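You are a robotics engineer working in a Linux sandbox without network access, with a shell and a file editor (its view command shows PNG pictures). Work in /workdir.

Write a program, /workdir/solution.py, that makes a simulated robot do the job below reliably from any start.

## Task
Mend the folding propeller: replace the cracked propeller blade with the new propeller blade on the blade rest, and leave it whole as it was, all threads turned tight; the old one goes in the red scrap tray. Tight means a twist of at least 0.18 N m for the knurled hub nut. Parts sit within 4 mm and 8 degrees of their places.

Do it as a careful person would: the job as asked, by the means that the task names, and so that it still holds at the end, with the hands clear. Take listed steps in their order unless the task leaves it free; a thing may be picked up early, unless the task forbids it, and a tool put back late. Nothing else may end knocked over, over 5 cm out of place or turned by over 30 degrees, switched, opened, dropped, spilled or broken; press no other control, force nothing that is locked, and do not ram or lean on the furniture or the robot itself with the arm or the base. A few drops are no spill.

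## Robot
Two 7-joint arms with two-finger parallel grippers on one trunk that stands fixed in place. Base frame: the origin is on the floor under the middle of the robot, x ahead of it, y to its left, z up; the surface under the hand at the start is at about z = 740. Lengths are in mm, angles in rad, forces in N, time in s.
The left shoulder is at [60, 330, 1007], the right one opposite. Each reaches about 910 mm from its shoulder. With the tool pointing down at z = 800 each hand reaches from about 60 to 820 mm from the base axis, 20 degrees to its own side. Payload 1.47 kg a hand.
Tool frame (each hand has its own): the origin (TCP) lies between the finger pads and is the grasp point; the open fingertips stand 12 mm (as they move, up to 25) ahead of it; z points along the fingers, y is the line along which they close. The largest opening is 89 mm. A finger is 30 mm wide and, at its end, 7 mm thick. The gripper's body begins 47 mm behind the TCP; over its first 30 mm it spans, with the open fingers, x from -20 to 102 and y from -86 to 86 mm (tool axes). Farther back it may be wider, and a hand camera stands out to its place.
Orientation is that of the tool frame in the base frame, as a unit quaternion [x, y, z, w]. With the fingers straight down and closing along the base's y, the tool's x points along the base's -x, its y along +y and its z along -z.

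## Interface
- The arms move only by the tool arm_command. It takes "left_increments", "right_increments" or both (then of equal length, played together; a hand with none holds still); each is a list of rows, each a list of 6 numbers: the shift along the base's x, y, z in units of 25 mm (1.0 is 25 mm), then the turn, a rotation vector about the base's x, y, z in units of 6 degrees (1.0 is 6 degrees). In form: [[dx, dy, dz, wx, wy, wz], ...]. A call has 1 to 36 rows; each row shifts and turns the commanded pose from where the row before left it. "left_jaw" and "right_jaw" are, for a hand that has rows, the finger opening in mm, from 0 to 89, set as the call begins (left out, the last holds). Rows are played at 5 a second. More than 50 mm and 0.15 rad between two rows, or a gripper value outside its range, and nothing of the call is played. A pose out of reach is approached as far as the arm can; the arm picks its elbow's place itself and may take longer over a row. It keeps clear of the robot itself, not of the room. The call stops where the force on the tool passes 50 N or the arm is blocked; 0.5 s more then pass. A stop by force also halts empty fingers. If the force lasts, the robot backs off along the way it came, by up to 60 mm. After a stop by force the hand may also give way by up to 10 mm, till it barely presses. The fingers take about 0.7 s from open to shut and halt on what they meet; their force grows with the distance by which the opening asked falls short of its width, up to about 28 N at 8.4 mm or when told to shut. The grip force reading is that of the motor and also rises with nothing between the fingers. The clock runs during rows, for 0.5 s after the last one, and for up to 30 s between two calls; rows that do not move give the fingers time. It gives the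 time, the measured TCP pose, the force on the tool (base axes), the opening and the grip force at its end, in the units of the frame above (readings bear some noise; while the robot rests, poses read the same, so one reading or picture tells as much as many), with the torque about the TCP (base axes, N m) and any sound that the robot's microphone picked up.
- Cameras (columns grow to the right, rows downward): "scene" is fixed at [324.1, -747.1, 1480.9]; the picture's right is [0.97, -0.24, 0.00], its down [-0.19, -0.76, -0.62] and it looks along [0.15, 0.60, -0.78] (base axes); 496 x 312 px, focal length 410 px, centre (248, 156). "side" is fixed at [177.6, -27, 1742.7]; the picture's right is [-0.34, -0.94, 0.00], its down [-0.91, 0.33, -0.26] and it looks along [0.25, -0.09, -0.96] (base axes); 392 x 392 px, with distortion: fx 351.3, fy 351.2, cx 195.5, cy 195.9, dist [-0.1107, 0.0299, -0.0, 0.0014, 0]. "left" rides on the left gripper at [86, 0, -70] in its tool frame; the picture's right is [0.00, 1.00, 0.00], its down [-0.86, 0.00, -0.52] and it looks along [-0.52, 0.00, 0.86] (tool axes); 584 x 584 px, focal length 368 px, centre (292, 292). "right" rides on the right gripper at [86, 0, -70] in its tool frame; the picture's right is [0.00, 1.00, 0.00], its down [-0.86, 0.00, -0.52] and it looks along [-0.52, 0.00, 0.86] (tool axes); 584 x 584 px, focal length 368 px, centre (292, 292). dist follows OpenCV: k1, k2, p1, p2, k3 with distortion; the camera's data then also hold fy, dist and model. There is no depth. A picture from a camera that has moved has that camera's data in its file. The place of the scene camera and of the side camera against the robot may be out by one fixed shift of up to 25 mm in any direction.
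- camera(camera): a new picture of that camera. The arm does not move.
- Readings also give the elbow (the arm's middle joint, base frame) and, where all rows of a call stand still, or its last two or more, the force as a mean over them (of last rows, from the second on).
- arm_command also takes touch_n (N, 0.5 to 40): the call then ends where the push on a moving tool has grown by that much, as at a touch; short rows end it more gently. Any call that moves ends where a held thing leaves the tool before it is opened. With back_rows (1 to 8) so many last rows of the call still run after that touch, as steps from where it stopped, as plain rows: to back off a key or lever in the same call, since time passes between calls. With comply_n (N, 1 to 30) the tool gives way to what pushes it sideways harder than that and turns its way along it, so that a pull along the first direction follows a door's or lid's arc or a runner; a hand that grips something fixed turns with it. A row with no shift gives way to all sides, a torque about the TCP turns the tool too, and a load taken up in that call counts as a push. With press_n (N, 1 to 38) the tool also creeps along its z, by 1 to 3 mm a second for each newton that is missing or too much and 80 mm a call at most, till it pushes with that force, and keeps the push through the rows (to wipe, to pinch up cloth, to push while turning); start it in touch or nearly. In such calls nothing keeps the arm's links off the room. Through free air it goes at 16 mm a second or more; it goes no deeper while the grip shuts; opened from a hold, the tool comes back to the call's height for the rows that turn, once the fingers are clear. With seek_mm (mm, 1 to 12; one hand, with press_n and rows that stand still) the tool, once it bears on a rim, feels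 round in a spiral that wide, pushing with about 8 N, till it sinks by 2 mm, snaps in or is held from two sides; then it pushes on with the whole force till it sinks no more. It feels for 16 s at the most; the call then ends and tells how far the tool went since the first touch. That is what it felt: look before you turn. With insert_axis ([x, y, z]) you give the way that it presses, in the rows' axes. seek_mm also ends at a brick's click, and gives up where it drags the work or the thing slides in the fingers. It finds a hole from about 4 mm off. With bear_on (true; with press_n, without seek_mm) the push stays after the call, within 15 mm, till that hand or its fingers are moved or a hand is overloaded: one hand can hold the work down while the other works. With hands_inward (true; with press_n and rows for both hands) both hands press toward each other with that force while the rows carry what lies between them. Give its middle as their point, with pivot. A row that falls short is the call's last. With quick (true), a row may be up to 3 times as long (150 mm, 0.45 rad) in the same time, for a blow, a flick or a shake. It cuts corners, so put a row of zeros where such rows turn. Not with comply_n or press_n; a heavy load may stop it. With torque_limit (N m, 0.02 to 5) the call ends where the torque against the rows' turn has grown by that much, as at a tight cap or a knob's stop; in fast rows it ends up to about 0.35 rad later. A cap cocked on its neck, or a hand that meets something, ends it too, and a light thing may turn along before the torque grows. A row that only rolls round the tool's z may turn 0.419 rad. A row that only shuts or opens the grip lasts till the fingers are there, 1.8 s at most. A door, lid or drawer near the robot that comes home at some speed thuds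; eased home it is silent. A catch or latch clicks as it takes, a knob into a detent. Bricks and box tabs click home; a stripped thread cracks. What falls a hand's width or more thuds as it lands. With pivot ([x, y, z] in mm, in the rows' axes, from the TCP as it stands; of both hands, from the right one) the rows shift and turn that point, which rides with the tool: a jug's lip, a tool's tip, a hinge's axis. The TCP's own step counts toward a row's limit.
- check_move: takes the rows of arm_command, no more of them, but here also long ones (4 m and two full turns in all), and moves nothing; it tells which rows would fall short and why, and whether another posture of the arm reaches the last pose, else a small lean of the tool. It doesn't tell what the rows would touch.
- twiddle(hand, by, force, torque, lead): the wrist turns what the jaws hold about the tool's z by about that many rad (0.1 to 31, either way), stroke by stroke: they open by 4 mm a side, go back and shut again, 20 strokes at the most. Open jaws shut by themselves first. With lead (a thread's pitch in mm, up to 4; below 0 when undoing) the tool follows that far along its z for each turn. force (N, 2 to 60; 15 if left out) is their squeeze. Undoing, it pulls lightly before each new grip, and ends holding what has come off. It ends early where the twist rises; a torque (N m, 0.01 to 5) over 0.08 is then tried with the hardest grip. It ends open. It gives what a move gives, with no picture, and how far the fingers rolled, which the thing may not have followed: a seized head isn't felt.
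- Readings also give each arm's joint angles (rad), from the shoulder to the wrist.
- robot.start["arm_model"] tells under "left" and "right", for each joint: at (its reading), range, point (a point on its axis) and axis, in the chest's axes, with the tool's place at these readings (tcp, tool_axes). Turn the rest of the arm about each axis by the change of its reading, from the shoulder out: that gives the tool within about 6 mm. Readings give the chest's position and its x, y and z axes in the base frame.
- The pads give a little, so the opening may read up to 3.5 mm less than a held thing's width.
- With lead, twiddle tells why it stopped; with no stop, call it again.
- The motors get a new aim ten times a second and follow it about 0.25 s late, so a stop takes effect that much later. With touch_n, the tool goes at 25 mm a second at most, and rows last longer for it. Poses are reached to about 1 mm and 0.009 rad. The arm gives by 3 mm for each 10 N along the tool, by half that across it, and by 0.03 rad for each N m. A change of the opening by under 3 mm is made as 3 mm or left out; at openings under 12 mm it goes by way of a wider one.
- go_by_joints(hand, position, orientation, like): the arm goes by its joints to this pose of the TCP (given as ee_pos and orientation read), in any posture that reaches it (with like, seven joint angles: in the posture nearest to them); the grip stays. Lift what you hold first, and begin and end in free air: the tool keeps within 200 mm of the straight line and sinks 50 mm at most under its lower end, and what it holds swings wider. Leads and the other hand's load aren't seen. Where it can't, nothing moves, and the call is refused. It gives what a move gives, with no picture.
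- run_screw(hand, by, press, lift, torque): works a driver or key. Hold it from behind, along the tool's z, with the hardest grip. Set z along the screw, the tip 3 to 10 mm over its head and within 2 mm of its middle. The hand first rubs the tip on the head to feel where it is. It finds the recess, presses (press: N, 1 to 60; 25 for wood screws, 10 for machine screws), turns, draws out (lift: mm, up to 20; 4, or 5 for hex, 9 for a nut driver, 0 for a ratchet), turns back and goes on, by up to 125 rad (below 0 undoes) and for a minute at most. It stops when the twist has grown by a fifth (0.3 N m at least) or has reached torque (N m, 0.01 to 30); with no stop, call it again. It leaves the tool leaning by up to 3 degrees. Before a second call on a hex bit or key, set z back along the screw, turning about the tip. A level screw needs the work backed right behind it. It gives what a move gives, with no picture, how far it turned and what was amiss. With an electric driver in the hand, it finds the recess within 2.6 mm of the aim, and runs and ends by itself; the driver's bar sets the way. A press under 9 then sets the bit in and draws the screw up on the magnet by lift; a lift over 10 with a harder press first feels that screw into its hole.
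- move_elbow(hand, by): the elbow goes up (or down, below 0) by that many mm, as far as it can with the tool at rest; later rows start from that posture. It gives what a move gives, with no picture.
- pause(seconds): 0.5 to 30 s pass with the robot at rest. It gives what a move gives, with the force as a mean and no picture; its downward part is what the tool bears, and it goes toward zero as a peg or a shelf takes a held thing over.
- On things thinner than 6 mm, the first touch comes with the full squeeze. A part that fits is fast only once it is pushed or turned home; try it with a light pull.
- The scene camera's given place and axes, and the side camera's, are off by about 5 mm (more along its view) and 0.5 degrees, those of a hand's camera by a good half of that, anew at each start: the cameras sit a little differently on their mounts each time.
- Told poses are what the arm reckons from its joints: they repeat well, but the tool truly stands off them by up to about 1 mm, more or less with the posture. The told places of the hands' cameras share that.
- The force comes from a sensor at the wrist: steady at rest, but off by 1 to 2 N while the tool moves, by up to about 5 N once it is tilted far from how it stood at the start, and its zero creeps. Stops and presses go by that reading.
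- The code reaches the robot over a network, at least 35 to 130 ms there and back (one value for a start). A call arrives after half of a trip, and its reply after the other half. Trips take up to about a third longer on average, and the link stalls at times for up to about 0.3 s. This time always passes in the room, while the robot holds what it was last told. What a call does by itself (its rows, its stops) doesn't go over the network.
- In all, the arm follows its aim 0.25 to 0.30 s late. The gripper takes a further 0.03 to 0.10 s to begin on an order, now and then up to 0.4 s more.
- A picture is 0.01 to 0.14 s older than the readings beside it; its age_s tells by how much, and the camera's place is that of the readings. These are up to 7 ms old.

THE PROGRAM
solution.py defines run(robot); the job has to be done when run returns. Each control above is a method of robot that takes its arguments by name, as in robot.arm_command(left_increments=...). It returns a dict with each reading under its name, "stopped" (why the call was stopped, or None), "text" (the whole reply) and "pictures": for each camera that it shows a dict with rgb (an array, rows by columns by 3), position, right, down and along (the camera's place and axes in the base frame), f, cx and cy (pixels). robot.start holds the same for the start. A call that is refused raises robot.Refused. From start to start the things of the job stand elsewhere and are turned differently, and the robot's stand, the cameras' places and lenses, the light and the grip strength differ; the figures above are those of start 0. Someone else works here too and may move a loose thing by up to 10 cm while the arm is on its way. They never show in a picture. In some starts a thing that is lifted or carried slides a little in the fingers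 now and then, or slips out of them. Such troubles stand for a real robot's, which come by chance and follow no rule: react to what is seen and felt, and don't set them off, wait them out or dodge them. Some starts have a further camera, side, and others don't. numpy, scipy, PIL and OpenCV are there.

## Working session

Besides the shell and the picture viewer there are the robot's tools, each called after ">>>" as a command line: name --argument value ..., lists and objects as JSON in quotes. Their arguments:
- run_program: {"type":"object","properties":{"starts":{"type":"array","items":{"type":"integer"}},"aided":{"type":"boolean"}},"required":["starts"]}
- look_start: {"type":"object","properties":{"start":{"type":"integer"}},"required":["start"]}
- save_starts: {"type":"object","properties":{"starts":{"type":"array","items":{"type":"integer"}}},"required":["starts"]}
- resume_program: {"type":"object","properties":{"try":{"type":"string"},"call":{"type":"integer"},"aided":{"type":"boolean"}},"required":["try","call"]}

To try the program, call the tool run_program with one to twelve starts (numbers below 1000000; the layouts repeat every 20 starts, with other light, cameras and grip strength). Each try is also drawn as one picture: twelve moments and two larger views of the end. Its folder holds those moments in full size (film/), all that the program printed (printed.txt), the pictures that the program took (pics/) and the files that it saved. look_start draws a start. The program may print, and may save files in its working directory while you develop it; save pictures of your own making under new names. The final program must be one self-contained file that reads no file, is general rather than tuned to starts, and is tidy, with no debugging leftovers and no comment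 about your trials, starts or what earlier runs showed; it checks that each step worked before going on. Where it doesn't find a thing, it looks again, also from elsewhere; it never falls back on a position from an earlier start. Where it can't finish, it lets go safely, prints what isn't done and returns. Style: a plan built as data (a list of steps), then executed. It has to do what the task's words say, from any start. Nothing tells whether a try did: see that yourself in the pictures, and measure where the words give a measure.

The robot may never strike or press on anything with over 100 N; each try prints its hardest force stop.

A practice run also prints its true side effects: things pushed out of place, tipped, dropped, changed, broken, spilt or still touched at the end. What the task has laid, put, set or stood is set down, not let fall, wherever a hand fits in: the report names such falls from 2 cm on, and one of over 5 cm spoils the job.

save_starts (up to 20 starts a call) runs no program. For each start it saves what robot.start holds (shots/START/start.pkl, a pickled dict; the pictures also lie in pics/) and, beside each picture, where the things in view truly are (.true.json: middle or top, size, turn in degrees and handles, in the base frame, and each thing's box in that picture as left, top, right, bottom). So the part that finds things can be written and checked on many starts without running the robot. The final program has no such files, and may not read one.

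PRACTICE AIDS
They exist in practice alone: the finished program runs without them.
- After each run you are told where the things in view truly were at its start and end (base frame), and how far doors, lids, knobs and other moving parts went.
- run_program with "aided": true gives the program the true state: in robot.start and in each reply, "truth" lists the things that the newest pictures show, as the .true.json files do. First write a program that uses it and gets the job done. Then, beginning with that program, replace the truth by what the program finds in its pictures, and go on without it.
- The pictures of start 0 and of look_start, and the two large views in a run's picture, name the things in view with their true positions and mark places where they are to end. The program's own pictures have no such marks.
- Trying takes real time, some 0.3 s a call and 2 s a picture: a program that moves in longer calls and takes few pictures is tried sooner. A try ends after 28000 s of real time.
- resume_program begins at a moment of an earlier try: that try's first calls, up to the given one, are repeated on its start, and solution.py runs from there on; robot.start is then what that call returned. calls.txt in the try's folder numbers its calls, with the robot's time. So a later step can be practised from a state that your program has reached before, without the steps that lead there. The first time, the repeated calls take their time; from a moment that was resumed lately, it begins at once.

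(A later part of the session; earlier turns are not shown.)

```bash
cd /workdir; wc -l dev/vis.py dev/ctl.py; cat dev/vis.py
```

```text
  514 dev/vis.py
  875 dev/ctl.py
 1389 total
"""Mend the folding propeller: swap the cracked blade for the new one and rebuild the hub.

The right arm does the work and its hand camera does all the seeing: wire models of the parts
are fitted to the edges in its pictures. Lengths are in mm and angles in degrees. A pose is a
4 x 4 matrix. A part's frame stands at the middle of its underside (a blade's: under its eye)
with z up and x along it. The hand's frame stands at the TCP with z up the fingers, y along
their closing line and x away from the camera.
"""
import copy
import itertools
from collections import namedtuple
from dataclasses import dataclass, replace

import cv2
import numpy as np
from scipy.spatial.transform import Rotation

TABLE = 740.0
PIN_RADIUS = 27.0                            # from the shaft to each blade's pin
TOOL_TO_HAND = np.diag([-1.0, 1.0, -1.0])


# ---------------------------------------------------------------------------------- poses

def pose(x=0.0, y=0.0, z=0.0, yaw=0.0, pitch=0.0, roll=0.0):
    X = np.eye(4)
    X[:3, :3] = Rotation.from_euler('ZYX', [yaw, pitch, roll], degrees=True).as_matrix()
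    X[:3, 3] = x, y, z
    return X


def moved(X, delta):
    """X shifted by delta[:3] and turned by the rotation vector delta[3:], in its own axes."""
    step = np.eye(4)
    step[:3, :3] = Rotation.from_rotvec(np.radians(delta[3:])).as_matrix()
    step[:3, 3] = delta[:3]
    return X @ step


def apply(X, points):
    return np.asarray(points, float) @ X[:3, :3].T + X[:3, 3]


def inverse(X):
    return np.linalg.inv(X)


def yaw_of(X):
    return np.degrees(np.arctan2(X[1, 0], X[0, 0]))


def tilt_of(X):
    return np.degrees(np.arccos(np.clip(X[2, 2], -1, 1)))


def wrap(angle):
    return (angle + 180) % 360 - 180


def apart(A, B):
    """The horizontal distance between two poses."""
    return np.linalg.norm(A[:2, 3] - B[:2, 3])


def at_height(X, z):
    Y = X.copy()
    Y[2, 3] = z
    return Y


def raised(X, by):
    return at_height(X, X[2, 3] + by)


def levelled(X):
    return pose(*X[:3, 3], yaw_of(X))


def offset(A, B):
    """The delta by which A has to be moved to become B."""
    step = inverse(A) @ B
    return np.r_[step[:3, 3], np.degrees(Rotation.from_matrix(step[:3, :3]).as_rotvec())]


# --------------------------------------------------------------------------------- shapes

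def along(line, count):
    """Evenly spaced points of a polyline, each row with its tangent: x, y, z, tx, ty, tz."""
    line = np.asarray(line, float)
    length = np.r_[0, np.cumsum(np.linalg.norm(np.diff(line, axis=0), axis=1))]

    def at(s):
        return np.stack([np.interp(s, length, column) for column in line.T], axis=1)

    s = (np.arange(count) + 0.5) / count * length[-1]
    tangent = at(s + 0.4) - at(s - 0.4)
    return np.c_[at(s), tangent / np.linalg.norm(tangent, axis=1, keepdims=True)]


def oval(half_x, half_y, radius, z, count):
    """Edge points round a rectangle with rounded corners, anticlockwise."""
    angle = np.radians(np.arange(0.01, 361, 2.5))
    cos, sin = np.cos(angle), np.sin(angle)
    return along(np.c_[radius * cos + np.sign(cos) * (half_x - radius),
                       radius * sin + np.sign(sin) * (half_y - radius), np.full(len(cos), z)], count)


def circle(radius, z, count, x=0.0):
    return oval(radius, radius, radius, z, count) + [x, 0, 0, 0, 0, 0]


def facing(edges, eye, margin=0):
    """Which points of an anticlockwise outline lie on a wall that faces the eye."""
    to_eye = eye - edges[:, :3]
    return to_eye[:, 0] * edges[:, 4] - to_eye[:, 1] * edges[:, 3] > margin


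def unhidden(edges, eye, slabs):
    """The edge points not hidden by slabs, each (half_x, half_y, corner radius, bottom, top)."""
    points, hidden = edges[:, :3], np.zeros(len(edges), bool)
    for half_x, half_y, radius, bottom, top in slabs:
        low = np.maximum(bottom, points[:, 2])
        for share in (0.1, 0.5, 1.0):
            t = (low + share * (top - low) - points[:, 2]) / (eye[2] - points[:, 2])
            crossing = np.abs(points + t[:, None] * (eye - points))[:, :2]
            outside = np.maximum(crossing - [half_x - radius, half_y - radius], 0)
            hidden |= (top > points[:, 2] + 0.5) & (np.hypot(*outside.T) < radius - 0.15)
    return edges[~hidden]


def silhouette(points, eye, count):
    """The outline of a convex body with these surface points, as the eye sees it."""
    ahead = points.mean(0) - eye
    axes = np.linalg.svd(ahead[None])[2]
    seen = (points - eye) @ axes[1:].T / ((points - eye) @ ahead)[:, None]
    hull = cv2.convexHull(np.float32(seen / np.abs(seen).max() * 1000), returnPoints=False)[:, 0]
    return along(points[np.r_[hull, hull[0]]], count)


BASE_TOP = oval(80, 55, 2, 12, 100)
MOTOR = (30, 30, 30, 12, 50)
CLAMP_BOTTOM, CLAMP_TOP = oval(39, 22, 18.6, 0.5, 60), oval(39, 22, 18.6, 7.6, 60)
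CLAMP_PIN_HOLES = np.r_[circle(3.5, 7.8, 12, PIN_RADIUS), circle(3.5, 7.8, 12, -PIN_RADIUS)]
CLAMP_BOSS = np.r_[circle(18.4, 14, 36), circle(3.2, 14, 12)]
NUT_BOTTOM, NUT_TOP = circle(13, 0, 40), np.r_[circle(13, 15, 40), circle(3.25, 15, 20)]
NUT_SKIN = np.r_[NUT_BOTTOM, NUT_TOP][:, :3]
EYE_BOTTOM, EYE_TOP = circle(10.9, 0, 40), np.r_[circle(10.9, 12, 40), circle(3.15, 12, 20)]
CAP_DOME = [circle(22 * np.cos(a) ** 1.17, 22.2 + 25.3 * np.sin(a), 60)
            for a in np.radians(np.arange(0, 90, 4))]
CAP_SKIN = np.concatenate([circle(22, 0, 60)] + CAP_DOME)[:, :3]
CAP_MOUTH = circle(19.3, 0, 60)
TRAY_SKIN = np.r_[oval(119, 49.5, 10, 3, 200), oval(119.5, 50, 10, 29, 200)][:, :3]
# Sections of a blade: distance from the pin, half the width, rise of the leading edge.
AIRFOIL = np.array([[12, 6.6, 0.2], [24, 8, 0.6], [38, 11.2, 1.9], [52, 14.4, 4.3], [66, 15.5, 5.3],
                    [85, 15.4, 5.1], [115, 13.1, 3.5], [147, 10, 1.8], [160, 7.4, 1.1], [170, 2.7, 0.3]])
BLADE_RIM = np.r_[AIRFOIL * [1, -1, -1], AIRFOIL[::-1]] + [0, 0, 6]
BLADE_LINES = np.concatenate(
    [along(BLADE_RIM, 100)]
    + [along([[s, -w, 6.8 - w / 6], [s, w, 6.8 + w / 6]], 5)                 # the white stripes
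       for s, w in ((147.1, 8), (153.9, 7), (158.5, 6), (165, 4))])


def base_edges(eye):
    """The stand's foot. Its near walls mirror the table, so only the far edges are sharp."""
    return unhidden(BASE_TOP[~facing(BASE_TOP, eye, 15)], eye, [MOTOR])


def whole_stand_edges(eye):
    clamp = np.r_[CLAMP_TOP, CLAMP_PIN_HOLES] + [0, 0, 70, 0, 0, 0]
    cap = [(22, 22, 22, 78, 108), (18, 18, 18, 108, 118), (11, 11, 11, 118, 125)]
    return unhidden(np.r_[base_edges(eye), clamp], eye, cap)


def clamp_edges(eye):
    edges = np.r_[CLAMP_BOTTOM[facing(CLAMP_BOTTOM, eye)], CLAMP_TOP, CLAMP_PIN_HOLES, CLAMP_BOSS]
    return unhidden(edges, eye, [(18.4, 18.4, 18.4, 8, 14)])


def overturned_clamp_edges(eye):
    lower, upper = (edges + [0, 0, 6.2, 0, 0, 0] for edges in (CLAMP_BOTTOM, CLAMP_TOP))
    return np.r_[lower[facing(lower, eye)], upper, CLAMP_PIN_HOLES + [0, 0, 6.2, 0, 0, 0], circle(3.2, 14, 12)]


def nut_edges(eye):
    return np.r_[NUT_BOTTOM[facing(NUT_BOTTOM, eye)], NUT_TOP]


def tipped_edges(skin, face, X, eye):
    """A round part tipped over to pose X: its outline, and its lower face if that is in sight."""
    eye = apply(inverse(X), eye)
    edges = np.r_[silhouette(skin, eye, 100), face if eye[2] < -10 else face[:0]]
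    return np.c_[apply(X, edges[:, :3]), edges[:, 3:] @ X[:3, :3].T]


def fallen_cap_edges(eye):
    """The cap's dome is heavy: fallen over, it lies with the dome toward -x and its mouth well up."""
    return tipped_edges(CAP_SKIN, CAP_MOUTH, pose(z=23, pitch=-150) @ pose(z=-23.5), eye)


def fallen_nut_edges(eye):
    X = pose(z=12.5, pitch=np.copysign(90, -eye[0])) @ pose(z=-7.5)
    return tipped_edges(NUT_SKIN, np.r_[NUT_BOTTOM, circle(3.25, 0, 20)], X, eye)


def blade_edges(eye):
    if eye[2] < 6:                           # a blade looks the same from both its faces
        flip, shift = np.array([1, -1, -1] * 2), np.array([0, 0, 12, 0, 0, 0])
        return blade_edges(eye * flip[:3] + shift[:3]) * flip + shift
    bottom = EYE_BOTTOM[facing(EYE_BOTTOM, eye) & (EYE_BOTTOM[:, 0] < 7)]
    return np.r_[bottom, EYE_TOP, unhidden(BLADE_LINES, eye, [(11, 11, 11, 0, 12)])]


class Shape:
    """How a thing looks: its edges from a given eye point, its colour and its plan view."""

    def __init__(self, edges, colour, plan, level, yaws, cell):
        self.edges, self.colour = edges, colour
        self.plan = plan[:, :2]              # its outline from above
        self.level = level                   # the height at which that outline shows
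        self.yaws, self.cell = yaws, cell    # the steps of a search for it


HALF_TURN, FULL_TURN = np.arange(0, 180, 5), np.arange(0, 360, 4)
BASE = Shape(base_edges, 'blue', BASE_TOP, 12, HALF_TURN, 3)
WHOLE_STAND = Shape(whole_stand_edges, 'blue', BASE_TOP, 12, HALF_TURN, 3)
TRAY = Shape(lambda eye: silhouette(TRAY_SKIN, eye, 120), 'red', TRAY_SKIN[200:], 24, HALF_TURN, 4)
CAP = Shape(lambda eye: silhouette(CAP_SKIN, eye, 120), 'orange', CAP_SKIN[:60], 21, [0], 2)
CLAMP = Shape(clamp_edges, 'gold', CLAMP_TOP, 7, HALF_TURN[::2], 2)
NUT = Shape(nut_edges, 'grey', NUT_TOP[:40], 15, [0], 1)
BLADE = Shape(blade_edges, 'grey', np.r_[BLADE_RIM, EYE_TOP[5:35, :3]], 8, FULL_TURN, 2)
FALLEN_CAP = Shape(fallen_cap_edges, 'orange', fallen_cap_edges(np.array([0, 0, 1e4]))[:100], 30, FULL_TURN, 2)
FALLEN_NUT = Shape(fallen_nut_edges, 'grey', oval(7.5, 13, 1, 0, 40), 16, HALF_TURN[::2], 1)
OVERTURNED_CLAMP = Shape(overturned_clamp_edges, 'gold', CLAMP_TOP, 14, CLAMP.yaws, 2)


# ------------------------------------------------------------------------------- pictures

def fingertips(opening):
    """How far the fingertips stand under the TCP."""
    return np.interp(opening, [44, 60, 89], [25, 22, 13])


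class View:
    """A picture of the hand camera, with the hand's pose and opening when it was taken."""

    def __init__(self, picture, hand, opening, mount, tint=None):
        self.rgb = np.asarray(picture['rgb'])[..., :3].astype(np.float32)
        self.focal, self.centre = picture['f'], np.array([picture['cx'], picture['cy']]) - 0.5
        told = np.eye(4)
        told[:3, :3] = Rotation.from_matrix(
            np.c_[picture['right'], picture['down'], picture['along']]).as_matrix()
        told[:3, 3] = picture['position']
        self.camera, self.hand, self.opening = moved(told, mount), hand, opening
        upper = self.rgb[:int(0.6 * len(self.rgb)):2, ::2].reshape(-1, 3)
        pale = (upper.min(1) >= 0.65 * upper.max(1)) & (upper.sum(1) >= np.percentile(upper.sum(1), 40))
        white = np.median(upper[pale] if pale.any() else upper, axis=0) + 1     # the table's colour
        self.tint = white / white[1] if tint is None else tint
        self.white = self.tint * white[1]
        smooth = cv2.GaussianBlur(self.rgb / white[1], (0, 0), 0.8)
        self.slope = [cv2.Sobel(smooth, cv2.CV_32F, 1 - k, k, scale=1 / 8) for k in (0, 1)]

    def remounted(self, shift):
        other = copy.copy(self)
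        other.camera = moved(self.camera, shift)
        return other

    def project(self, points):
        q = apply(inverse(self.camera), points)
        return self.focal * q[:, :2] / np.maximum(q[:, 2:], 1) + self.centre

    def shows(self, points):
        """Which points lie in the picture and are not behind the fingers."""
        u, v = self.project(points).T
        rows, columns = self.rgb.shape[:2]
        inside = (u > 4) & (u < columns - 5) & (v > 4) & (v < rows - 22)
        eye = apply(inverse(self.hand), self.camera[:3, 3])
        ray = apply(inverse(self.hand), points) - eye
        t = np.minimum((15 - eye[0]) / np.maximum(ray[:, 0], 1e-6),
                       (eye[2] + fingertips(self.opening) + 1) / np.maximum(-ray[:, 2], 1e-6))
        end = eye + np.minimum(t, 1)[:, None] * ray
        return inside & ~((end[:, 0] > -16.5) & (np.abs(end[:, 1]) > self.opening / 2 - 1))

    def faces(self, X):
        """Whether the camera looks at the top or the underside of a thing at this pose."""
        eye = apply(inverse(X), self.camera[:3, 3])
        return abs(eye[2]) > 0.45 * np.linalg.norm(eye)

    def sharpness(self, pixels, normals, offsets):
        """The strength of edges across the normals, at these offsets from the pixels."""
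        where = np.float32(pixels[:, None] + offsets[None, :, None] * normals[:, None])
        du, dv = (cv2.remap(s, where[..., 0], where[..., 1], cv2.INTER_LINEAR) for s in self.slope)
        nu, nv = normals[:, 0, None, None], normals[:, 1, None, None]
        across, lengthwise = du * nu + dv * nv, dv * nu - du * nv
        return np.maximum(np.linalg.norm(across, axis=2) - 0.7 * np.linalg.norm(lengthwise, axis=2), 0)

    def sample(self, grid):
        """The colours at a grid of points, as shares of the table's, and which of them are seen."""
        points = grid.reshape(-1, 3)
        where = np.float32(self.project(points)).reshape(*grid.shape[:2], 2)
        rgb = cv2.remap(cv2.GaussianBlur(self.rgb, (0, 0), 0.7), where[..., 0], where[..., 1],
                        cv2.INTER_LINEAR, borderMode=cv2.BORDER_REPLICATE)
        return np.float32((rgb + 8) / (self.white + 8)), self.shows(points).reshape(grid.shape[:2])

    def share(self, colour, points):
        """The share of the points in view that have this colour."""
        rgb, seen = self.sample(np.asarray(points)[None])
        return (coloured(rgb, colour) & seen).sum() / max(seen.sum(), 1)


def coloured(rgb, colour):
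    light = np.log(rgb[..., 1])
    red, blue = np.log(rgb[..., 0]) - light, np.log(rgb[..., 2]) - light
    return {'blue': (blue > 0.11) & (red < -0.02) & (light < -0.5),
            'red': (red > 0.5) & (blue > -0.33 * red),
            'orange': (red > 0.43) & (red < 0.95) & (blue < -0.38 * red),
            'gold': (red > 0.05) & (red < 0.48) & (blue < -0.55),
            'grey': (abs(red) < 0.12) & (abs(blue + 0.1) < 0.21) & (light < -0.15) & (light > -1.1),
            'table': (abs(red) < 0.08) & (abs(blue + 0.06) < 0.14) & (light > -0.65)}[colour]


def plane_grid(x_range, y_range, z, cell):
    x, y = np.meshgrid(np.arange(*x_range, cell), np.arange(*y_range, cell))
    return np.dstack([x, y, np.full(x.shape, z)]).astype(float)


def edge_field(rgb):
    """Edge strength from 0 to 1, as a vector at twice the angle of the edge's normal."""
    smooth = cv2.GaussianBlur(rgb, (0, 0), 0.7)
    dx, dy = (cv2.Sobel(smooth, cv2.CV_32F, 1 - k, k, scale=1 / 8) for k in (0, 1))
    energy = (dx * dx + dy * dy).sum(2)
    field = np.dstack([(dx * dx - dy * dy).sum(2), 2 * (dx * dy).sum(2)])
    return field / (energy + 0.002)[..., None]


def match_edges(shape, X, view, reach):
    """Pair the shape's edge points with the picture's edges up to reach pixels away.

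    Returns the edge points in view, their places in the camera's frame, their normals in the picture,
    the distances to the edges found, and those edges' strength from 0 to 1.
    """
    edges = shape.edges(apply(inverse(X), view.camera[:3, 3]))
    edges = edges[view.shows(apply(X, edges[:, :3]))]
    if len(edges) < 5:
        return None
    points = apply(X, edges[:, :3])
    pixels = view.project(points)
    tangent = view.project(apply(X, edges[:, :3] + 0.2 * edges[:, 3:])) - pixels
    normals = tangent[:, ::-1] * [1, -1] / (np.linalg.norm(tangent, axis=1, keepdims=True) + 1e-9)
    offsets = np.arange(-reach - 1, reach + 1.1, 0.5)
    profile = view.sharpness(pixels, normals, offsets)
    middle = profile[:, 2:-2]
    strength = middle / (middle + 0.02) * (middle >= profile[:, 1:-3]) * (middle > profile[:, 3:-1])
    row, best = np.arange(len(edges)), (strength * np.exp(-0.5 * (offsets[2:-2] / reach) ** 2)).argmax(1)
    before, peak, after = (profile[row, best + k] for k in (0, 2, 4))
    fraction = np.clip(0.5 * (before - after) / np.minimum(before - 2 * peak + after, -1e-6), -0.5, 0.5)
    return (edges, apply(inverse(view.camera), points), normals, offsets[best + 2] + fraction,
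            strength[row, best])


def adjust(shape, views, guess, spreads, start, reach):
    """Least squares on the edges. Returns how far the shape and the camera are off their guesses.

    Both are given as shifts and turns in their own axes, twelve numbers in all. The spreads say
    how far each number is expected to go; a spread of 0 holds it fixed.
    """
    spreads, delta = np.array(spreads, float), np.array(start, float)
    free = spreads > 0
    for r in [r for r in (16, 13, 10, 7, 5, 4, 3) if r <= reach] + [2, 2, 1.5, 1.5]:
        X = moved(guess, delta[:6])
        normal = np.diag(spreads[free] ** -2)
        pull = -normal @ delta[free]
        for view in views:
            view = view.remounted(delta[6:])
            matches = match_edges(shape, X, view, r)
            if matches is None:
                continue
            edges, q, normals, miss, strength = matches
            push = view.focal / q[:, 2:] * np.c_[normals, -(normals * q[:, :2]).sum(1) / q[:, 2]]
            own = push @ (inverse(view.camera) @ X)[:3, :3]
            J = np.c_[own, np.radians(np.cross(edges[:, :3], own)), -push, -np.radians(np.cross(q, push))][:, free]
            weight = strength ** 2 / (1 + (2 * miss / r) ** 2) / max(0.6, 0.3 * r) ** 2
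            normal += J.T @ (weight[:, None] * J)
            pull += J.T @ (weight * miss)
        delta[free] += np.linalg.solve(normal, pull)
    return delta


def fit(shape, views, guess, spread, rounds=1, needed=0.6):
    """The shape's pose near guess that suits the views best, and the support for it.

    Each of the rounds tries again from starts all round the best pose so far.
    """
    spreads = np.r_[spread, np.zeros(6)]

    def attempt(start):
        delta = adjust(shape, views, guess, spreads, start, 10)
        return np.mean([support(shape, moved(guess, delta[:6]), view, needed) for view in views]), delta

    score, delta = attempt(np.zeros(12))
    for _ in range(rounds):
        if score > 0.85:
            break
        steps = [sign * 1.5 * step for step in np.diag(spreads)[spreads > 1] for sign in (1, -1)]
        score, delta = max([(score, delta)] + [attempt(delta + step) for step in steps], key=lambda a: a[0])
    return moved(guess, delta[:6]), score


def support(shape, X, view, needed=0.6):
    """From 0 to 1: how well the picture's edges bear out the shape at this pose.

    Lengthwise and crosswise edges count alike, and each kind is marked down where less than the
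    needed share of it is in view.
    """
    matches = match_edges(shape, X, view, 2)
    if matches is None:
        return 0.0
    seen, _, _, miss, strength = matches
    borne_out = np.minimum(1.6 * strength, 1) * np.exp(-miss ** 2 / 2)
    every = shape.edges(apply(inverse(X), view.camera[:3, 3]))
    kinds = [[(abs(edges[:, 3]) > abs(edges[:, 4])) == lengthwise for edges in (seen, every)]
             for lengthwise in (True, False)]
    return float(np.mean([borne_out[some].sum() / max(some.sum(), needed * whole.sum(), 1)
                          for some, whole in kinds]))


def flat(points, z):
    return np.c_[points[:, :2], np.full(len(points), z)]


def colour_share(shape, X, view):
    """How much of the shape's inside has its colour."""
    middle = shape.plan.mean(0)
    inside = np.concatenate([middle + k * (shape.plan - middle) for k in (0.6, 0.8)])
    return view.share(shape.colour, apply(X, flat(inside, shape.level)))


def candidates(shape, view, z, count=4):
    """The likeliest level poses of the shape round the hand, standing at height z."""
    middle, radius = view.hand[:2, 3], 40 + 0.85 * (view.hand[2, 3] - TABLE)
    cell, centre = shape.cell, (shape.plan.max(0) + shape.plan.min(0)) / 2
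    half = int(np.linalg.norm(shape.plan - centre, axis=1).max() / cell) + 6
    span = radius + half * cell + np.linalg.norm(centre)
    grid = plane_grid(middle[0] + np.array([-span, span]), middle[1] + np.array([-span, span]),
                      z + shape.level, cell)
    rgb, seen = view.sample(grid)
    layers = np.float32(np.dstack([edge_field(rgb), coloured(rgb, shape.colour)]) * seen[..., None])
    layers = cv2.GaussianBlur(layers, (0, 0), 0.8)
    edges = shape.edges(np.array([0.01, 0.02, 1e4]))
    best, best_yaw = np.full(grid.shape[:2], -1.0), np.zeros(grid.shape[:2])
    for yaw in shape.yaws:
        turn = pose(yaw=yaw)[:2, :2]
        body = np.zeros((2 * half + 1,) * 2, np.float32)
        cv2.fillPoly(body, [np.int32(np.round((shape.plan - centre) @ turn.T / cell)) + half], 1)
        fringe = cv2.dilate(body, np.ones((9, 9))) - body
        template = np.zeros(body.shape + (3,), np.float32)
        template[..., 2] = 0.6 * (body / body.sum() - 0.7 * fringe / fringe.sum())
        column, row = np.int32(np.round((edges[:, :2] - centre) @ turn.T / cell)).T + half
        angle = 2 * (np.arctan2(edges[:, 4], edges[:, 3]) + np.radians(yaw + 90))
        np.add.at(template, (row, column), np.c_[np.cos(angle), np.sin(angle), 0 * angle] / len(edges))
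        score = cv2.matchTemplate(layers, template, cv2.TM_CCORR)
        score = np.pad(score, half, constant_values=-1)
        best_yaw[score > best] = yaw
        best = np.maximum(best, score)
    found = []
    while len(found) < count and best.max() > 0.15:
        row, column = np.unravel_index(best.argmax(), best.shape)
        found.append(pose(*grid[row, column, :2], z, best_yaw[row, column]) @ pose(*-centre))
        cv2.circle(best, (int(column), int(row)), max(half // 3, 4), -1.0, -1)
    return found


def tumbles(shape, view):
    """Rough poses of the shape in the view: lying on the table, or higher up, aslant or on edge."""
    eye = view.camera[:3, 3]

    def lifted(point, by):
        return point + (eye - point) * by / (eye[2] - point[2])

    if shape is FALLEN_NUT:                  # from afar it is just a spot of the nut's size
        return [X @ pose(yaw=turn) for X in candidates(NUT, view, TABLE, 12) for turn in (0, 45, 90, 135)]
    if shape is not BLADE:
        turns = (0, -50, 50) if shape is FALLEN_CAP else (0,)
        return [pose(*lifted(X[:3, 3], by), yaw_of(X) + turn) for z in (TABLE + 15, TABLE + 75)
                for X in candidates(shape, view, z) for by in (-15, 0, 15, 30) for turn in turns]
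    poses = []
    for X, rises in itertools.product(candidates(shape, view, TABLE + 4),
                                      ((0, 0), (12, 0), (0, 25), (35, 0), (65, 0), (55, 45))):
        root, tip = map(lifted, apply(X, [[0, 0, 6], [170, 0, 6]]), rises)
        dx, dy, dz = tip - root
        yaw, pitch = np.degrees(np.arctan2([dy, -dz], [dx, np.hypot(dx, dy)]))
        poses += [pose(*(root + tip) / 2, yaw, pitch, roll) @ pose(-85, 0, -6) for roll in (0, -45, 45, 90)]
    return poses


class TableMap:
    """How far each place on the table is from the nearest thing or edge, as the views show it."""
    CELL, X_RANGE, Y_RANGE = 4, (100, 900), (-780, 500)

    def __init__(self, views):
        self.grid = plane_grid(self.X_RANGE, self.Y_RANGE, TABLE, self.CELL)
        taken, known = np.zeros(self.grid.shape[:2], bool), np.zeros(self.grid.shape[:2], bool)
        for view in views:
            rgb, seen = view.sample(self.grid)
            smooth = np.linalg.norm(edge_field(rgb), axis=2) < 0.55
            taken |= seen & ~(smooth & coloured(rgb, 'table'))
            known |= seen
        _, labels, stats, _ = cv2.connectedComponentsWithStats(np.uint8(taken | ~known))
        free = (labels == 0) | (stats[labels, cv2.CC_STAT_AREA] < 8)
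        self.room = self.CELL * cv2.distanceTransform(np.pad(np.uint8(free), 1), cv2.DIST_L2, 5)[1:-1, 1:-1]

    def clearance(self, points):
        cells = np.int32(np.round((points[..., :2] - self.grid[0, 0, :2]) / self.CELL))
        return self.room[np.clip(cells[..., 1], 0, len(self.room) - 1),
                         np.clip(cells[..., 0], 0, self.room.shape[1] - 1)]
```

```bash
cd /workdir; cat dev/ctl.py | sed -n 1,480p
```

```text
# ------------------------------------------------------------------------------------ arm

SHOULDER, LEFT_SHOULDER = np.array([60.0, -330.0]), pose(60, 330)
CARRY = 915.0           # the hand's height on its way: what it holds then clears the hub
TURNING_X = 430.0       # on this line a held blade swings clear of the robot and the table's back
WRIST_GAP = 15          # the wrist cannot point the hand's x this nearly away from the shoulder
STILL = [0.0] * 6


class Trouble(Exception):
    """Something did not go as planned; the step may be tried again."""


class FellShort(Trouble):
    """The arm does not reach as far as it was sent."""


def polar(H):
    """The distance and the bearing of a pose from the shoulder."""
    dx, dy = H[:2, 3] - SHOULDER
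    return np.hypot(dx, dy), np.degrees(np.arctan2(dy, dx))


def reach_at(z):
    return 64 + np.sqrt(645 ** 2 - (z - 760) ** 2)


def workable(H):
    """Whether the hand can come down to this pose from its carrying height."""
    distance, bearing = polar(H)
    return (140 < distance < reach_at(CARRY) and abs(wrap(yaw_of(H) - bearing)) > WRIST_GAP
            and apart(H, LEFT_SHOULDER) > 170)


def can_lean(H):
    """Whether the hand can also lean far over toward its x there, with the forearm clear of the table."""
    (distance, bearing), wrist = polar(H), H @ pose(240)
    return (workable(H) and 300 < distance < 650 and 30 < abs(wrap(yaw_of(H) - bearing)) < 130
            and wrist[0, 3] > 200 and polar(wrist)[0] < 630)


def within_reach(H):
    """The upright pose nearest to H that the hand can take."""
    distance, bearing = polar(H)
    wrist = np.clip((yaw_of(H) - bearing) % 360, WRIST_GAP, 360 - WRIST_GAP)
    return pose(*SHOULDER, H[2, 3], bearing) @ pose(np.clip(distance, 200, reach_at(H[2, 3])), yaw=wrist)


def rows_between(start, end, step, turn=None):
    """Rows that go straight from start to end while the yaw changes by turn, or the short way."""
    if turn is None:
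        turn = wrap(yaw_of(end) - yaw_of(start))
    shift = end[:3, 3] - start[:3, 3]
    lean, last_lean = (offset(levelled(H), H) for H in (start, end))
    count = int(max(np.linalg.norm(shift) / step, (abs(turn) + np.linalg.norm(last_lean - lean)) / 8)) + 1
    attitudes = Rotation.from_matrix(
        [moved(pose(yaw=yaw_of(start) + share * turn), lean + share * (last_lean - lean))[:3, :3]
         for share in np.linspace(0, 1, count + 1)])
    spins = np.degrees((attitudes[1:] * attitudes[:-1].inv()).as_rotvec())
    return np.c_[np.tile(shift / count / 25, (count, 1)), spins / 6].tolist() + [STILL]


class Arm:
    """The right arm with its fingers and its camera."""

    def __init__(self, robot):
        self.robot, self.reading = robot, dict(robot.start)
        self.aim = self.hand                         # the pose that the arm was last told
        self.held = None                             # the part in the fingers
        self.mount, self.tint = np.zeros(6), None    # the camera's error of place, and its colour cast
        self.sounds = ''

    def pose_of(self, side):
        H = pose(*self.reading[side + '_ee_pos'])
        H[:3, :3] = Rotation.from_quat(self.reading[side + '_orientation']).as_matrix() @ TOOL_TO_HAND
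        return H

    @property
    def hand(self):
        return self.pose_of('right')

    @property
    def opening(self):
        return self.reading['right_width']

    @property
    def carrying_height(self):
        """The height of the hand at which all that hangs from it clears the hub."""
        return np.clip(CARRY + self.held.hang - 38, CARRY, 1000) if self.held else CARRY

    def call(self, control, **arguments):
        """Use one of the robot's controls. Returns why it stopped early, if it did."""
        try:
            reply = getattr(self.robot, control)(**arguments)
        except self.robot.Refused as refusal:
            raise Trouble(f'{control} was refused: {refusal}') from refusal
        self.reading.update(reply)
        self.sounds += ''.join(line for line in reply['text'].splitlines() if line.startswith('heard'))
        stopped = reply.get('stopped') or ''
        if self.held and ('left the tool' in stopped or self.opening < 1):
            part, self.held, self.aim = self.held, None, self.hand
            part.place = None
            self.set_opening(part.opening)           # or the fingers might shut on the hub instead
            raise Trouble(f'the {part.name} slipped out of the fingers')
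        return stopped

    def play(self, rows, side='right', **options):
        for first in range(0, len(rows), 36):
            stopped = self.call('arm_command', **{side + '_increments': rows[first:first + 36]}, **options)
            if stopped:
                return stopped
        return ''

    def swing_to(self, target, like, side='right'):
        """Go to target by the joints, into the posture nearest to like."""
        orientation = Rotation.from_matrix(target[:3, :3] @ TOOL_TO_HAND).as_quat()
        self.call('go_by_joints', hand=side, position=target[:3, 3].tolist(),
                  orientation=orientation.tolist(), like=like)
        self.aim = self.hand

    def move(self, target, step=35, turn=None, opening=None):
        """Go straight to target through free air."""
        options = {} if opening is None else {'right_jaw': opening}
        stopped = self.play(rows_between(self.aim, target, step, turn), **options)
        miss = offset(target, self.hand)
        if stopped or np.abs(miss).max() > 4:
            self.aim = self.hand
            raise Trouble(f'the hand was stopped ({stopped})') if stopped else FellShort('the hand fell short')
        self.aim = moved(target, 0.3 * miss)

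    def feel(self, z, touch, step=5):
        """Go straight up or down to height z, but end at a push of touch N. Returns whether it did."""
        stopped = self.play(rows_between(self.aim, at_height(self.aim, z), step), touch_n=touch)
        if not stopped and abs(self.hand[2, 3] - z) > touch / 2 + 4:
            self.aim = self.hand
            raise FellShort('the hand fell short')
        self.aim = at_height(self.aim, self.hand[2, 3] if stopped else z)
        return bool(stopped)

    def rise(self, z):
        if self.aim[2, 3] < z - 1:
            self.move(at_height(self.aim, z), step=15)

    def turn_to(self, target):
        """The change of yaw that takes the hand to target without passing the wrist's limit."""
        here, there = polar(self.aim)[1], polar(target)[1]
        wrist = 180 - np.degrees(self.reading['right_joint angles'][6])
        wrist += wrap(yaw_of(self.aim) - here - wrist)
        return (yaw_of(target) - there) % 360 - wrist + there - here

    def travel(self, target, opening=None):
        """Go to target: up, across, and feeling the way down."""
        z, turn = target[2, 3], self.turn_to(target)
        if apart(self.aim, target) < 10 and abs(turn) < 10:
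            self.rise(z)
            height = self.aim[2, 3]
        else:
            self.rise(self.carrying_height)
            height = max(self.carrying_height, z)
        if self.held and abs(turn) > 45:
            first, second = (within_reach(pose(TURNING_X, H[1, 3], height, yaw_of(H))) for H in (self.aim, target))
            self.move(first, turn=wrap(yaw_of(first) - yaw_of(self.aim)))
            self.move(second, turn=self.turn_to(second))
            turn = self.turn_to(target)
        self.move(at_height(target, height), turn=turn, opening=opening)
        if z < height - 1 and self.feel(z, touch=10):
            raise Trouble('something is in the way of the hand')

    def set_opening(self, opening):
        if self.play([STILL] * 3, right_jaw=opening):
            self.aim = self.hand

    def twiddle(self, **arguments):
        stopped = self.call('twiddle', hand='right', **arguments)
        self.aim = self.hand
        return stopped

    def look(self):
        self.call('camera', camera='right')
        view = View(self.reading['pictures']['right'], self.hand, self.opening, self.mount, self.tint)
        self.tint = view.tint
        return view

    def look_from(self, target, opening=89):
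        self.travel(target, None if self.held else opening)
        return self.look()

    def glance_from(self, target):
        """A picture from as near to target as the hand gets."""
        try:
            return self.look_from(within_reach(target))
        except FellShort:
            return self.look()


# ---------------------------------------------------------------------------------- parts

BAND = np.array([[x, y, 7] for x in range(44, 55, 2) for y in range(-6, 7, 3)])   # red on the cracked blade
# Points on top of the stand: its foot, the block on that, the motor, the hub's plate, the pins and the shaft.
STAND_TOPS = np.r_[plane_grid((-80, 81), (-55, 56), 12, 10).reshape(-1, 3),
                   np.r_[oval(13, 7, 1, 40, 12) + [0, 43, 0, 0, 0, 0], circle(30, 50, 24), oval(38, 22, 19, 58, 24),
                         circle(3, 78, 4, PIN_RADIUS), circle(3, 78, 4, -PIN_RADIUS), circle(3, 110, 4)][:, :3]]
TRAY_RIM = oval(115, 45, 6, 30, 200)[:, :3]
TRAY_FLOOR = 4
BODY = (-102, 20, 86, 47)            # the gripper's body as a box: x from and to, half of y, its bottom
LANE = [(-130, -40, 40, 0), (-40, 255, 45, -25)]     # the room for the hand to lean back and lean over

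# A way to grip a part: how far along it, the hand's yaw on it, the TCP's height over its underside
# and its width there. A spare hold only serves to get the part out of an awkward place.
Hold = namedtuple('Hold', 'along turn depth width spare', defaults=[False])


@dataclass(eq=False)
class Part:
    """A part of the propeller: how it is handled, and where it is."""
    name: str
    shape: Shape
    seat: np.ndarray                 # its place in the stand's frame
    height: float
    holds: list
    entry: float                     # it first meets the hub this high over its seat
    home: float                      # once it is lower than this over its seat, it has gone on
    touch: float                     # the push with which it is put on, in N
    lying: tuple                     # how far it may be rolled, pitched and yawed where it lies
    swaying: tuple                   # the same in the fingers
    cracked: bool = False

    def __post_init__(self):
        self.forms = [self]                         # the part as it should lie, and as it may have fallen
        self.place = None                           # where it was last seen lying
        self.hold = self.holds[0]
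        self.grip = pose(z=-self.hold.depth)        # its pose in the hand's frame
        self.missed = []                            # the holds that have failed since one last worked

    def may_fall(self, **form):
        self.forms.append(replace(self, **form))

    @property
    def opening(self):
        return min(self.hold.width + 16, 89)

    @property
    def is_round(self):
        return len(self.shape.yaws) == 1

    @property
    def hang(self):
        """How far under the TCP the held part, or else the fingers, reach."""
        return max(-apply(self.grip, flat(self.shape.plan, 0))[:, 2].min(), fingertips(self.hold.width))

    @property
    def sits_well(self):
        return not self.hold.spare and tilt_of(self.grip) < 8 and self.grip[2, 3] > -self.hold.depth - 12

    def matches(self, view, X):
        """Whether what lies at X has this part's colours. Bare metal may have any, as it mirrors."""
        if self.shape is BLADE:
            red = view.share('red', apply(X, BAND))
            return red > 0.15 if self.cracked else red < 0.5
        return self.shape in (NUT, FALLEN_NUT) or colour_share(self.shape, X, view) > 0.3

    def hand_at(self, place, hold):
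        """The upright pose of the hand that has this hold on the part lying at this place."""
        x, y, z = apply(place, [hold.along, 0, 6])
        return pose(x, y, max(z - 6 + hold.depth, TABLE + fingertips(hold.width)), yaw_of(place) + hold.turn)

    def hand_for(self, place):
        """The hand's pose that puts the held part there."""
        return place @ inverse(self.grip)

    def held_boxes(self):
        """The room that the hand takes with the part in it."""
        x, y, _ = apply(self.grip, flat(self.shape.plan, 0)).T
        return hand_boxes(self.hold) + [(x.min(), x.max(), np.abs(y).max(), -self.hold.depth)]

    def tops(self):
        return apply(self.place, flat(self.shape.plan, self.height))


def round_holds(depth, width):
    return [Hold(0, turn, depth, width) for turn in sorted(range(-150, 181, 30), key=abs)]


def blade(name, seat, cracked=False):
    holds = [Hold(0, turn, 26.5, 23) for turn in (0, 180)]
    holds += [Hold(along, turn, 16, 31, spare=True) for along in (80, 55, 105, 130) for turn in (0, 180)]
    return Part(name, BLADE, seat, 12, holds, entry=20, home=5, touch=6, lying=(7, 3, 4), swaying=(4, 3, 4),
                cracked=cracked)


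def hand_boxes(hold):
    """The room that the hand takes, opened for this hold, as boxes like BODY that reach upward."""
    half = hold.width / 2 + 8
    return [BODY, (-20, 20, half + 33, 22), (-15, 15, half + 13, -fingertips(hold.width))]


def gap(H, boxes, points):
    """The least distance from the points to the boxes of a hand at H; below 0 if some are inside."""
    x, y, z = apply(inverse(H), points).T
    return min(np.max([back - x, x - front, np.abs(y) - half, bottom - z], axis=0).min()
               for back, front, half, bottom in boxes)


def outline(box):
    """Points round a box, seen from above."""
    back, front, half, _ = box
    return oval((front - back) / 2, half, 1, 0, 28)[:, :3] + [(front + back) / 2, 0, 0]


def turned_like(X, yaw):
    """X or X turned half round, whichever has its yaw nearer to the given one."""
    return X if abs(wrap(yaw_of(X) - yaw)) <= 90 else X @ pose(yaw=180)


# ------------------------------------------------------------------------------------ job

LEFT_HAND_ASIDE = pose(100, 700, 1150, 60)
LEFT_SHOULDER_BACK = [1.5, 0.3, -2.95, 1.8, 0, 1.6, 2.7]
ELBOW_UP = [0, -0.3, 0, 1.9, 0, 1.4, -1.57]
OVERVIEWS = [pose(430, -30, 1100, -90), pose(430, -336, 1100, -90), pose(430, 80, 1100, 90)]
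SEARCH_SPOTS = [(430, -330), (430, -110), (400, 110), (400, -550), (610, -410), (600, -190)]
# The hand's poses in the stand's frame from which the stand and the camera's mount are measured.
STAND_VIEWS = [pose(0, 0, 260, 180), pose(0, 0, 190, 180), pose(0, 0, 170, -90),
               pose(-90, 0, 250), pose(30, 0, 250), pose(0, 0, 165)]
HOVER = 55              # the hand has a last look at a part from this high over its grip
OVER_HUB = 893.0        # the hand's height for a last look at the hub with a part in the fingers
SEEN = 0.6              # the support from which a thing counts as seen
# Where a part is tried on its seat, one place after the other.
POKES = [pose()] * 2 + [pose(yaw=a) @ pose(r, yaw=-a) for r, count in ((1.1, 6), (2.2, 10))
                        for a in np.arange(count) * 360 / count]


class Job:
    """What is known of the work place, and the actions that the plan is made of."""

    def __init__(self, robot):
        self.arm = Arm(robot)
        self.cap = Part('spinner cap', CAP, pose(z=78), 47, round_holds(28, 44),
                        entry=21, home=3, touch=8, lying=(1, 1, 0), swaying=(1, 3, 0))
        self.nut = Part('hub nut', NUT, pose(z=84), 15, round_holds(27, 26),
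                        entry=26, home=16, touch=4, lying=(1, 1, 0), swaying=(1, 3, 0))
        self.clamp = Part('blade clamp', CLAMP, pose(z=70), 14,
                          [Hold(0, 0, 25, 44), Hold(0, 180, 25, 44),
                           Hold(0, 90, 19, 73, spare=True), Hold(0, -90, 19, 73, spare=True)],
                          entry=40, home=3, touch=6, lying=(1, 1, 5), swaying=(1, 3, 3))
        self.cap.may_fall(shape=FALLEN_CAP, lying=(0, 6, 8),
                          holds=[Hold(0, 0, 32, 44), Hold(0, 180, 32, 44, spare=True)])
        self.nut.may_fall(shape=FALLEN_NUT, lying=(0, 0, 8), height=25,
                          holds=[Hold(0, 0, 27, 26), Hold(0, 180, 27, 26)])
        self.clamp.may_fall(shape=OVERTURNED_CLAMP, lying=(3, 3, 5))
        self.old = blade('cracked blade', pose(PIN_RADIUS, 0, 58), cracked=True)
        self.new = blade('new blade', pose(PIN_RADIUS, 0, 58))
        self.other = blade('other blade', pose(-PIN_RADIUS, 0, 58, 180))
        self.parts = [self.cap, self.nut, self.clamp, self.old, self.other, self.new]
        self.stand = self.tray = self.table = None
        self.overviews = []
        self.bad_spots = []

    # Finding things

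    def look_both_ways(self, x, y):
        """Two views of a place from opposite sides."""
        vantages = [within_reach(pose(max(x, 330), y, 1040, yaw)) for yaw in (90, -90)]
        return [self.arm.glance_from(H) for H in sorted(vantages, key=lambda H: abs(self.arm.turn_to(H)))]

    def search(self, near):
        """Pairs of views: first of one place, then of all the table."""
        return (self.look_both_ways(*spot) for spot in [near[:2, 3]] + SEARCH_SPOTS)

    def locate(self, name, shape, yaw, views=()):
        """Spot the stand or the tray in one of the views, or search for it, and measure it from over it."""
        def spot(view):
            fits = [fit(shape, [view], X, [8, 8, 0, 0, 0, 4], rounds=0) for X in candidates(shape, view, TABLE)]
            fits = [(X, score) for X, score in fits if score > 0.55 and colour_share(shape, X, view) > 0.35]
            return turned_like(max(fits, key=lambda f: f[1])[0], yaw) if fits else None

        for view in itertools.chain(views, itertools.chain.from_iterable(self.search(self.arm.aim))):
            place = spot(view)
            if place is not None:
                place = spot(self.arm.glance_from(place @ pose(-40, 0, 300)))
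            if place is not None:
                return place
        raise Trouble(f'the {name} is nowhere to be seen')

    def remeasure_stand(self):
        """The stand's place, seen from beside it so that nothing in the fingers can hide it."""
        stand = self.stand
        for _ in range(3):
            x, y = stand[:2, 3]
            views = self.look_both_ways(x + np.copysign(110, 450 - x), y)
            stand, score = fit(BASE, views, stand, [4, 4, 0, 0, 0, 3], 2)
            if score > SEEN:
                return stand
            stand = self.locate('motor stand', BASE, yaw_of(self.stand), views)
        raise Trouble('the motor stand is not to be made out')

    def check_stand(self, view):
        """Make sure that the stand is where it was, or follow it. Returns how it has moved."""
        stand, score = fit(BASE, [view], self.stand, [3, 3, 0, 0, 0, 2], needed=0.4)
        if score < 0.45 or np.abs(offset(self.stand, stand)).max() > 1.5:
            stand = self.remeasure_stand()
        if np.abs(offset(self.stand, stand)).max() <= 1.5:
            return np.eye(4)
        shift = stand @ inverse(self.stand)
        for part in self.parts:
            if part.place is not None and self.on_hub(part.place):
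                part.place = shift @ part.place
        self.stand = stand
        return shift

    def could_be(self, part, X):
        """Whether the part could lie like this: only the stand props it up high, and only the hub on edge."""
        rim = apply(X, flat(part.shape.plan, 6))
        propped = np.linalg.norm(rim[:, :2] - self.stand[:2, 3], axis=1).min() < 70
        bottom, top = rim[:, 2].min() - TABLE, rim[:, 2].max() - TABLE
        low = -5 < X[2, 3] - TABLE < 7 if part.shape in (CAP, FALLEN_NUT) else bottom < 25 and top < 60
        twins = [other.place for other in self.parts if other is not part and other.shape is part.shape]
        return (bottom > -12 and (propped or low) and (abs(X[2, 2]) > 0.6 or self.on_hub(X))
                and all(twin is None or np.linalg.norm(X[:3, 3] - twin[:3, 3]) > 20 for twin in twins))

    def sightings(self, part, views):
        """The places at which the views agree in showing the part, with their support; the best first."""
        spread = np.r_[5, 5, 6, np.sign(part.lying) * [12, 8, 5]]

        def credible(X):                     # seen edge-on, a blade looks like any straight line
            return self.could_be(part, X) and any(
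                part.matches(view, X) and (view.faces(X) or self.on_hub(X)) for view in views)

        def fitted(guess, rounds):           # what one view alone shows has to be plainer
            rim = apply(guess, flat(part.shape.plan, 6))
            witnesses = [view for view in views if view.shows(rim).mean() > 0.3] or views
            X, score = fit(part.shape, witnesses, guess, spread, rounds)
            return X, score - 0.15 * (len(views) - len(witnesses))

        def best(guesses, rounds, count):
            fits = sorted((fitted(X, rounds) for X in guesses), key=lambda f: -f[1])
            return [(X, score) for X, score in fits if credible(X)][:count]

        guesses = [X for view in views for X in tumbles(part.shape, view) if self.could_be(part, X)]
        rough = best(guesses, rounds=0, count=4)
        return [(X, score) for X, score in best([X for X, _ in rough], rounds=2, count=2) if score > 0.55]

    def plan_grip(self, part, place):
        """Choose the hold on the part at this place for which the hand has room. Returns the hand's pose."""
        obstacles = self.obstacles(part)

        def merit(hold):
            H = part.hand_at(place, hold)
            room = 0 if self.on_axis(part, place) else (
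                min(gap(H, hand_boxes(hold), obstacles), 8)
                + 0.3 * min(self.table.clearance(apply(H, outline(BODY))).min(), 10))
            suits_seat = part.is_round or workable(part.hand_at(self.stand @ part.seat, hold))
            misses = sum(other.along == hold.along and (other.turn - hold.turn) % 180 == 0 for other in part.missed)
            return (room + 5 * suits_seat + 100 * workable(H) - 0.02 * abs(hold.turn) - 12 * hold.spare
                    - 3 * misses - 2 * part.missed.count(hold))

        part.hold = max(part.holds, key=merit)
        return part.hand_at(place, part.hold)

    def look_closely(self, part, lead):
        """Look for the part from just over the lead. Returns whether it is there."""
        for _ in range(3):
            vantage = raised(self.plan_grip(part, lead), HOVER)
            try:
                view = self.arm.look_from(vantage, part.opening)
            except Trouble:
                part.missed.append(part.hold)
                raise
            if self.on_hub(lead):
                lead = self.check_stand(view) @ lead
            spread = [4, 4, 3]
            if self.on_axis(part, lead):
                lead, spread = pose(*(self.stand @ part.seat)[:2, 3], lead[2, 3], yaw_of(lead)), [0.2, 0.2, 3]
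            lead, score = fit(part.shape, [view], lead, np.r_[spread, part.lying], 2, needed=0.4)
            if score < SEEN or not (part.matches(view, lead) and self.could_be(part, lead)):
                return False
            part.place = lead
            if np.abs(offset(view.hand, raised(self.plan_grip(part, lead), HOVER))).max() < 8:
```

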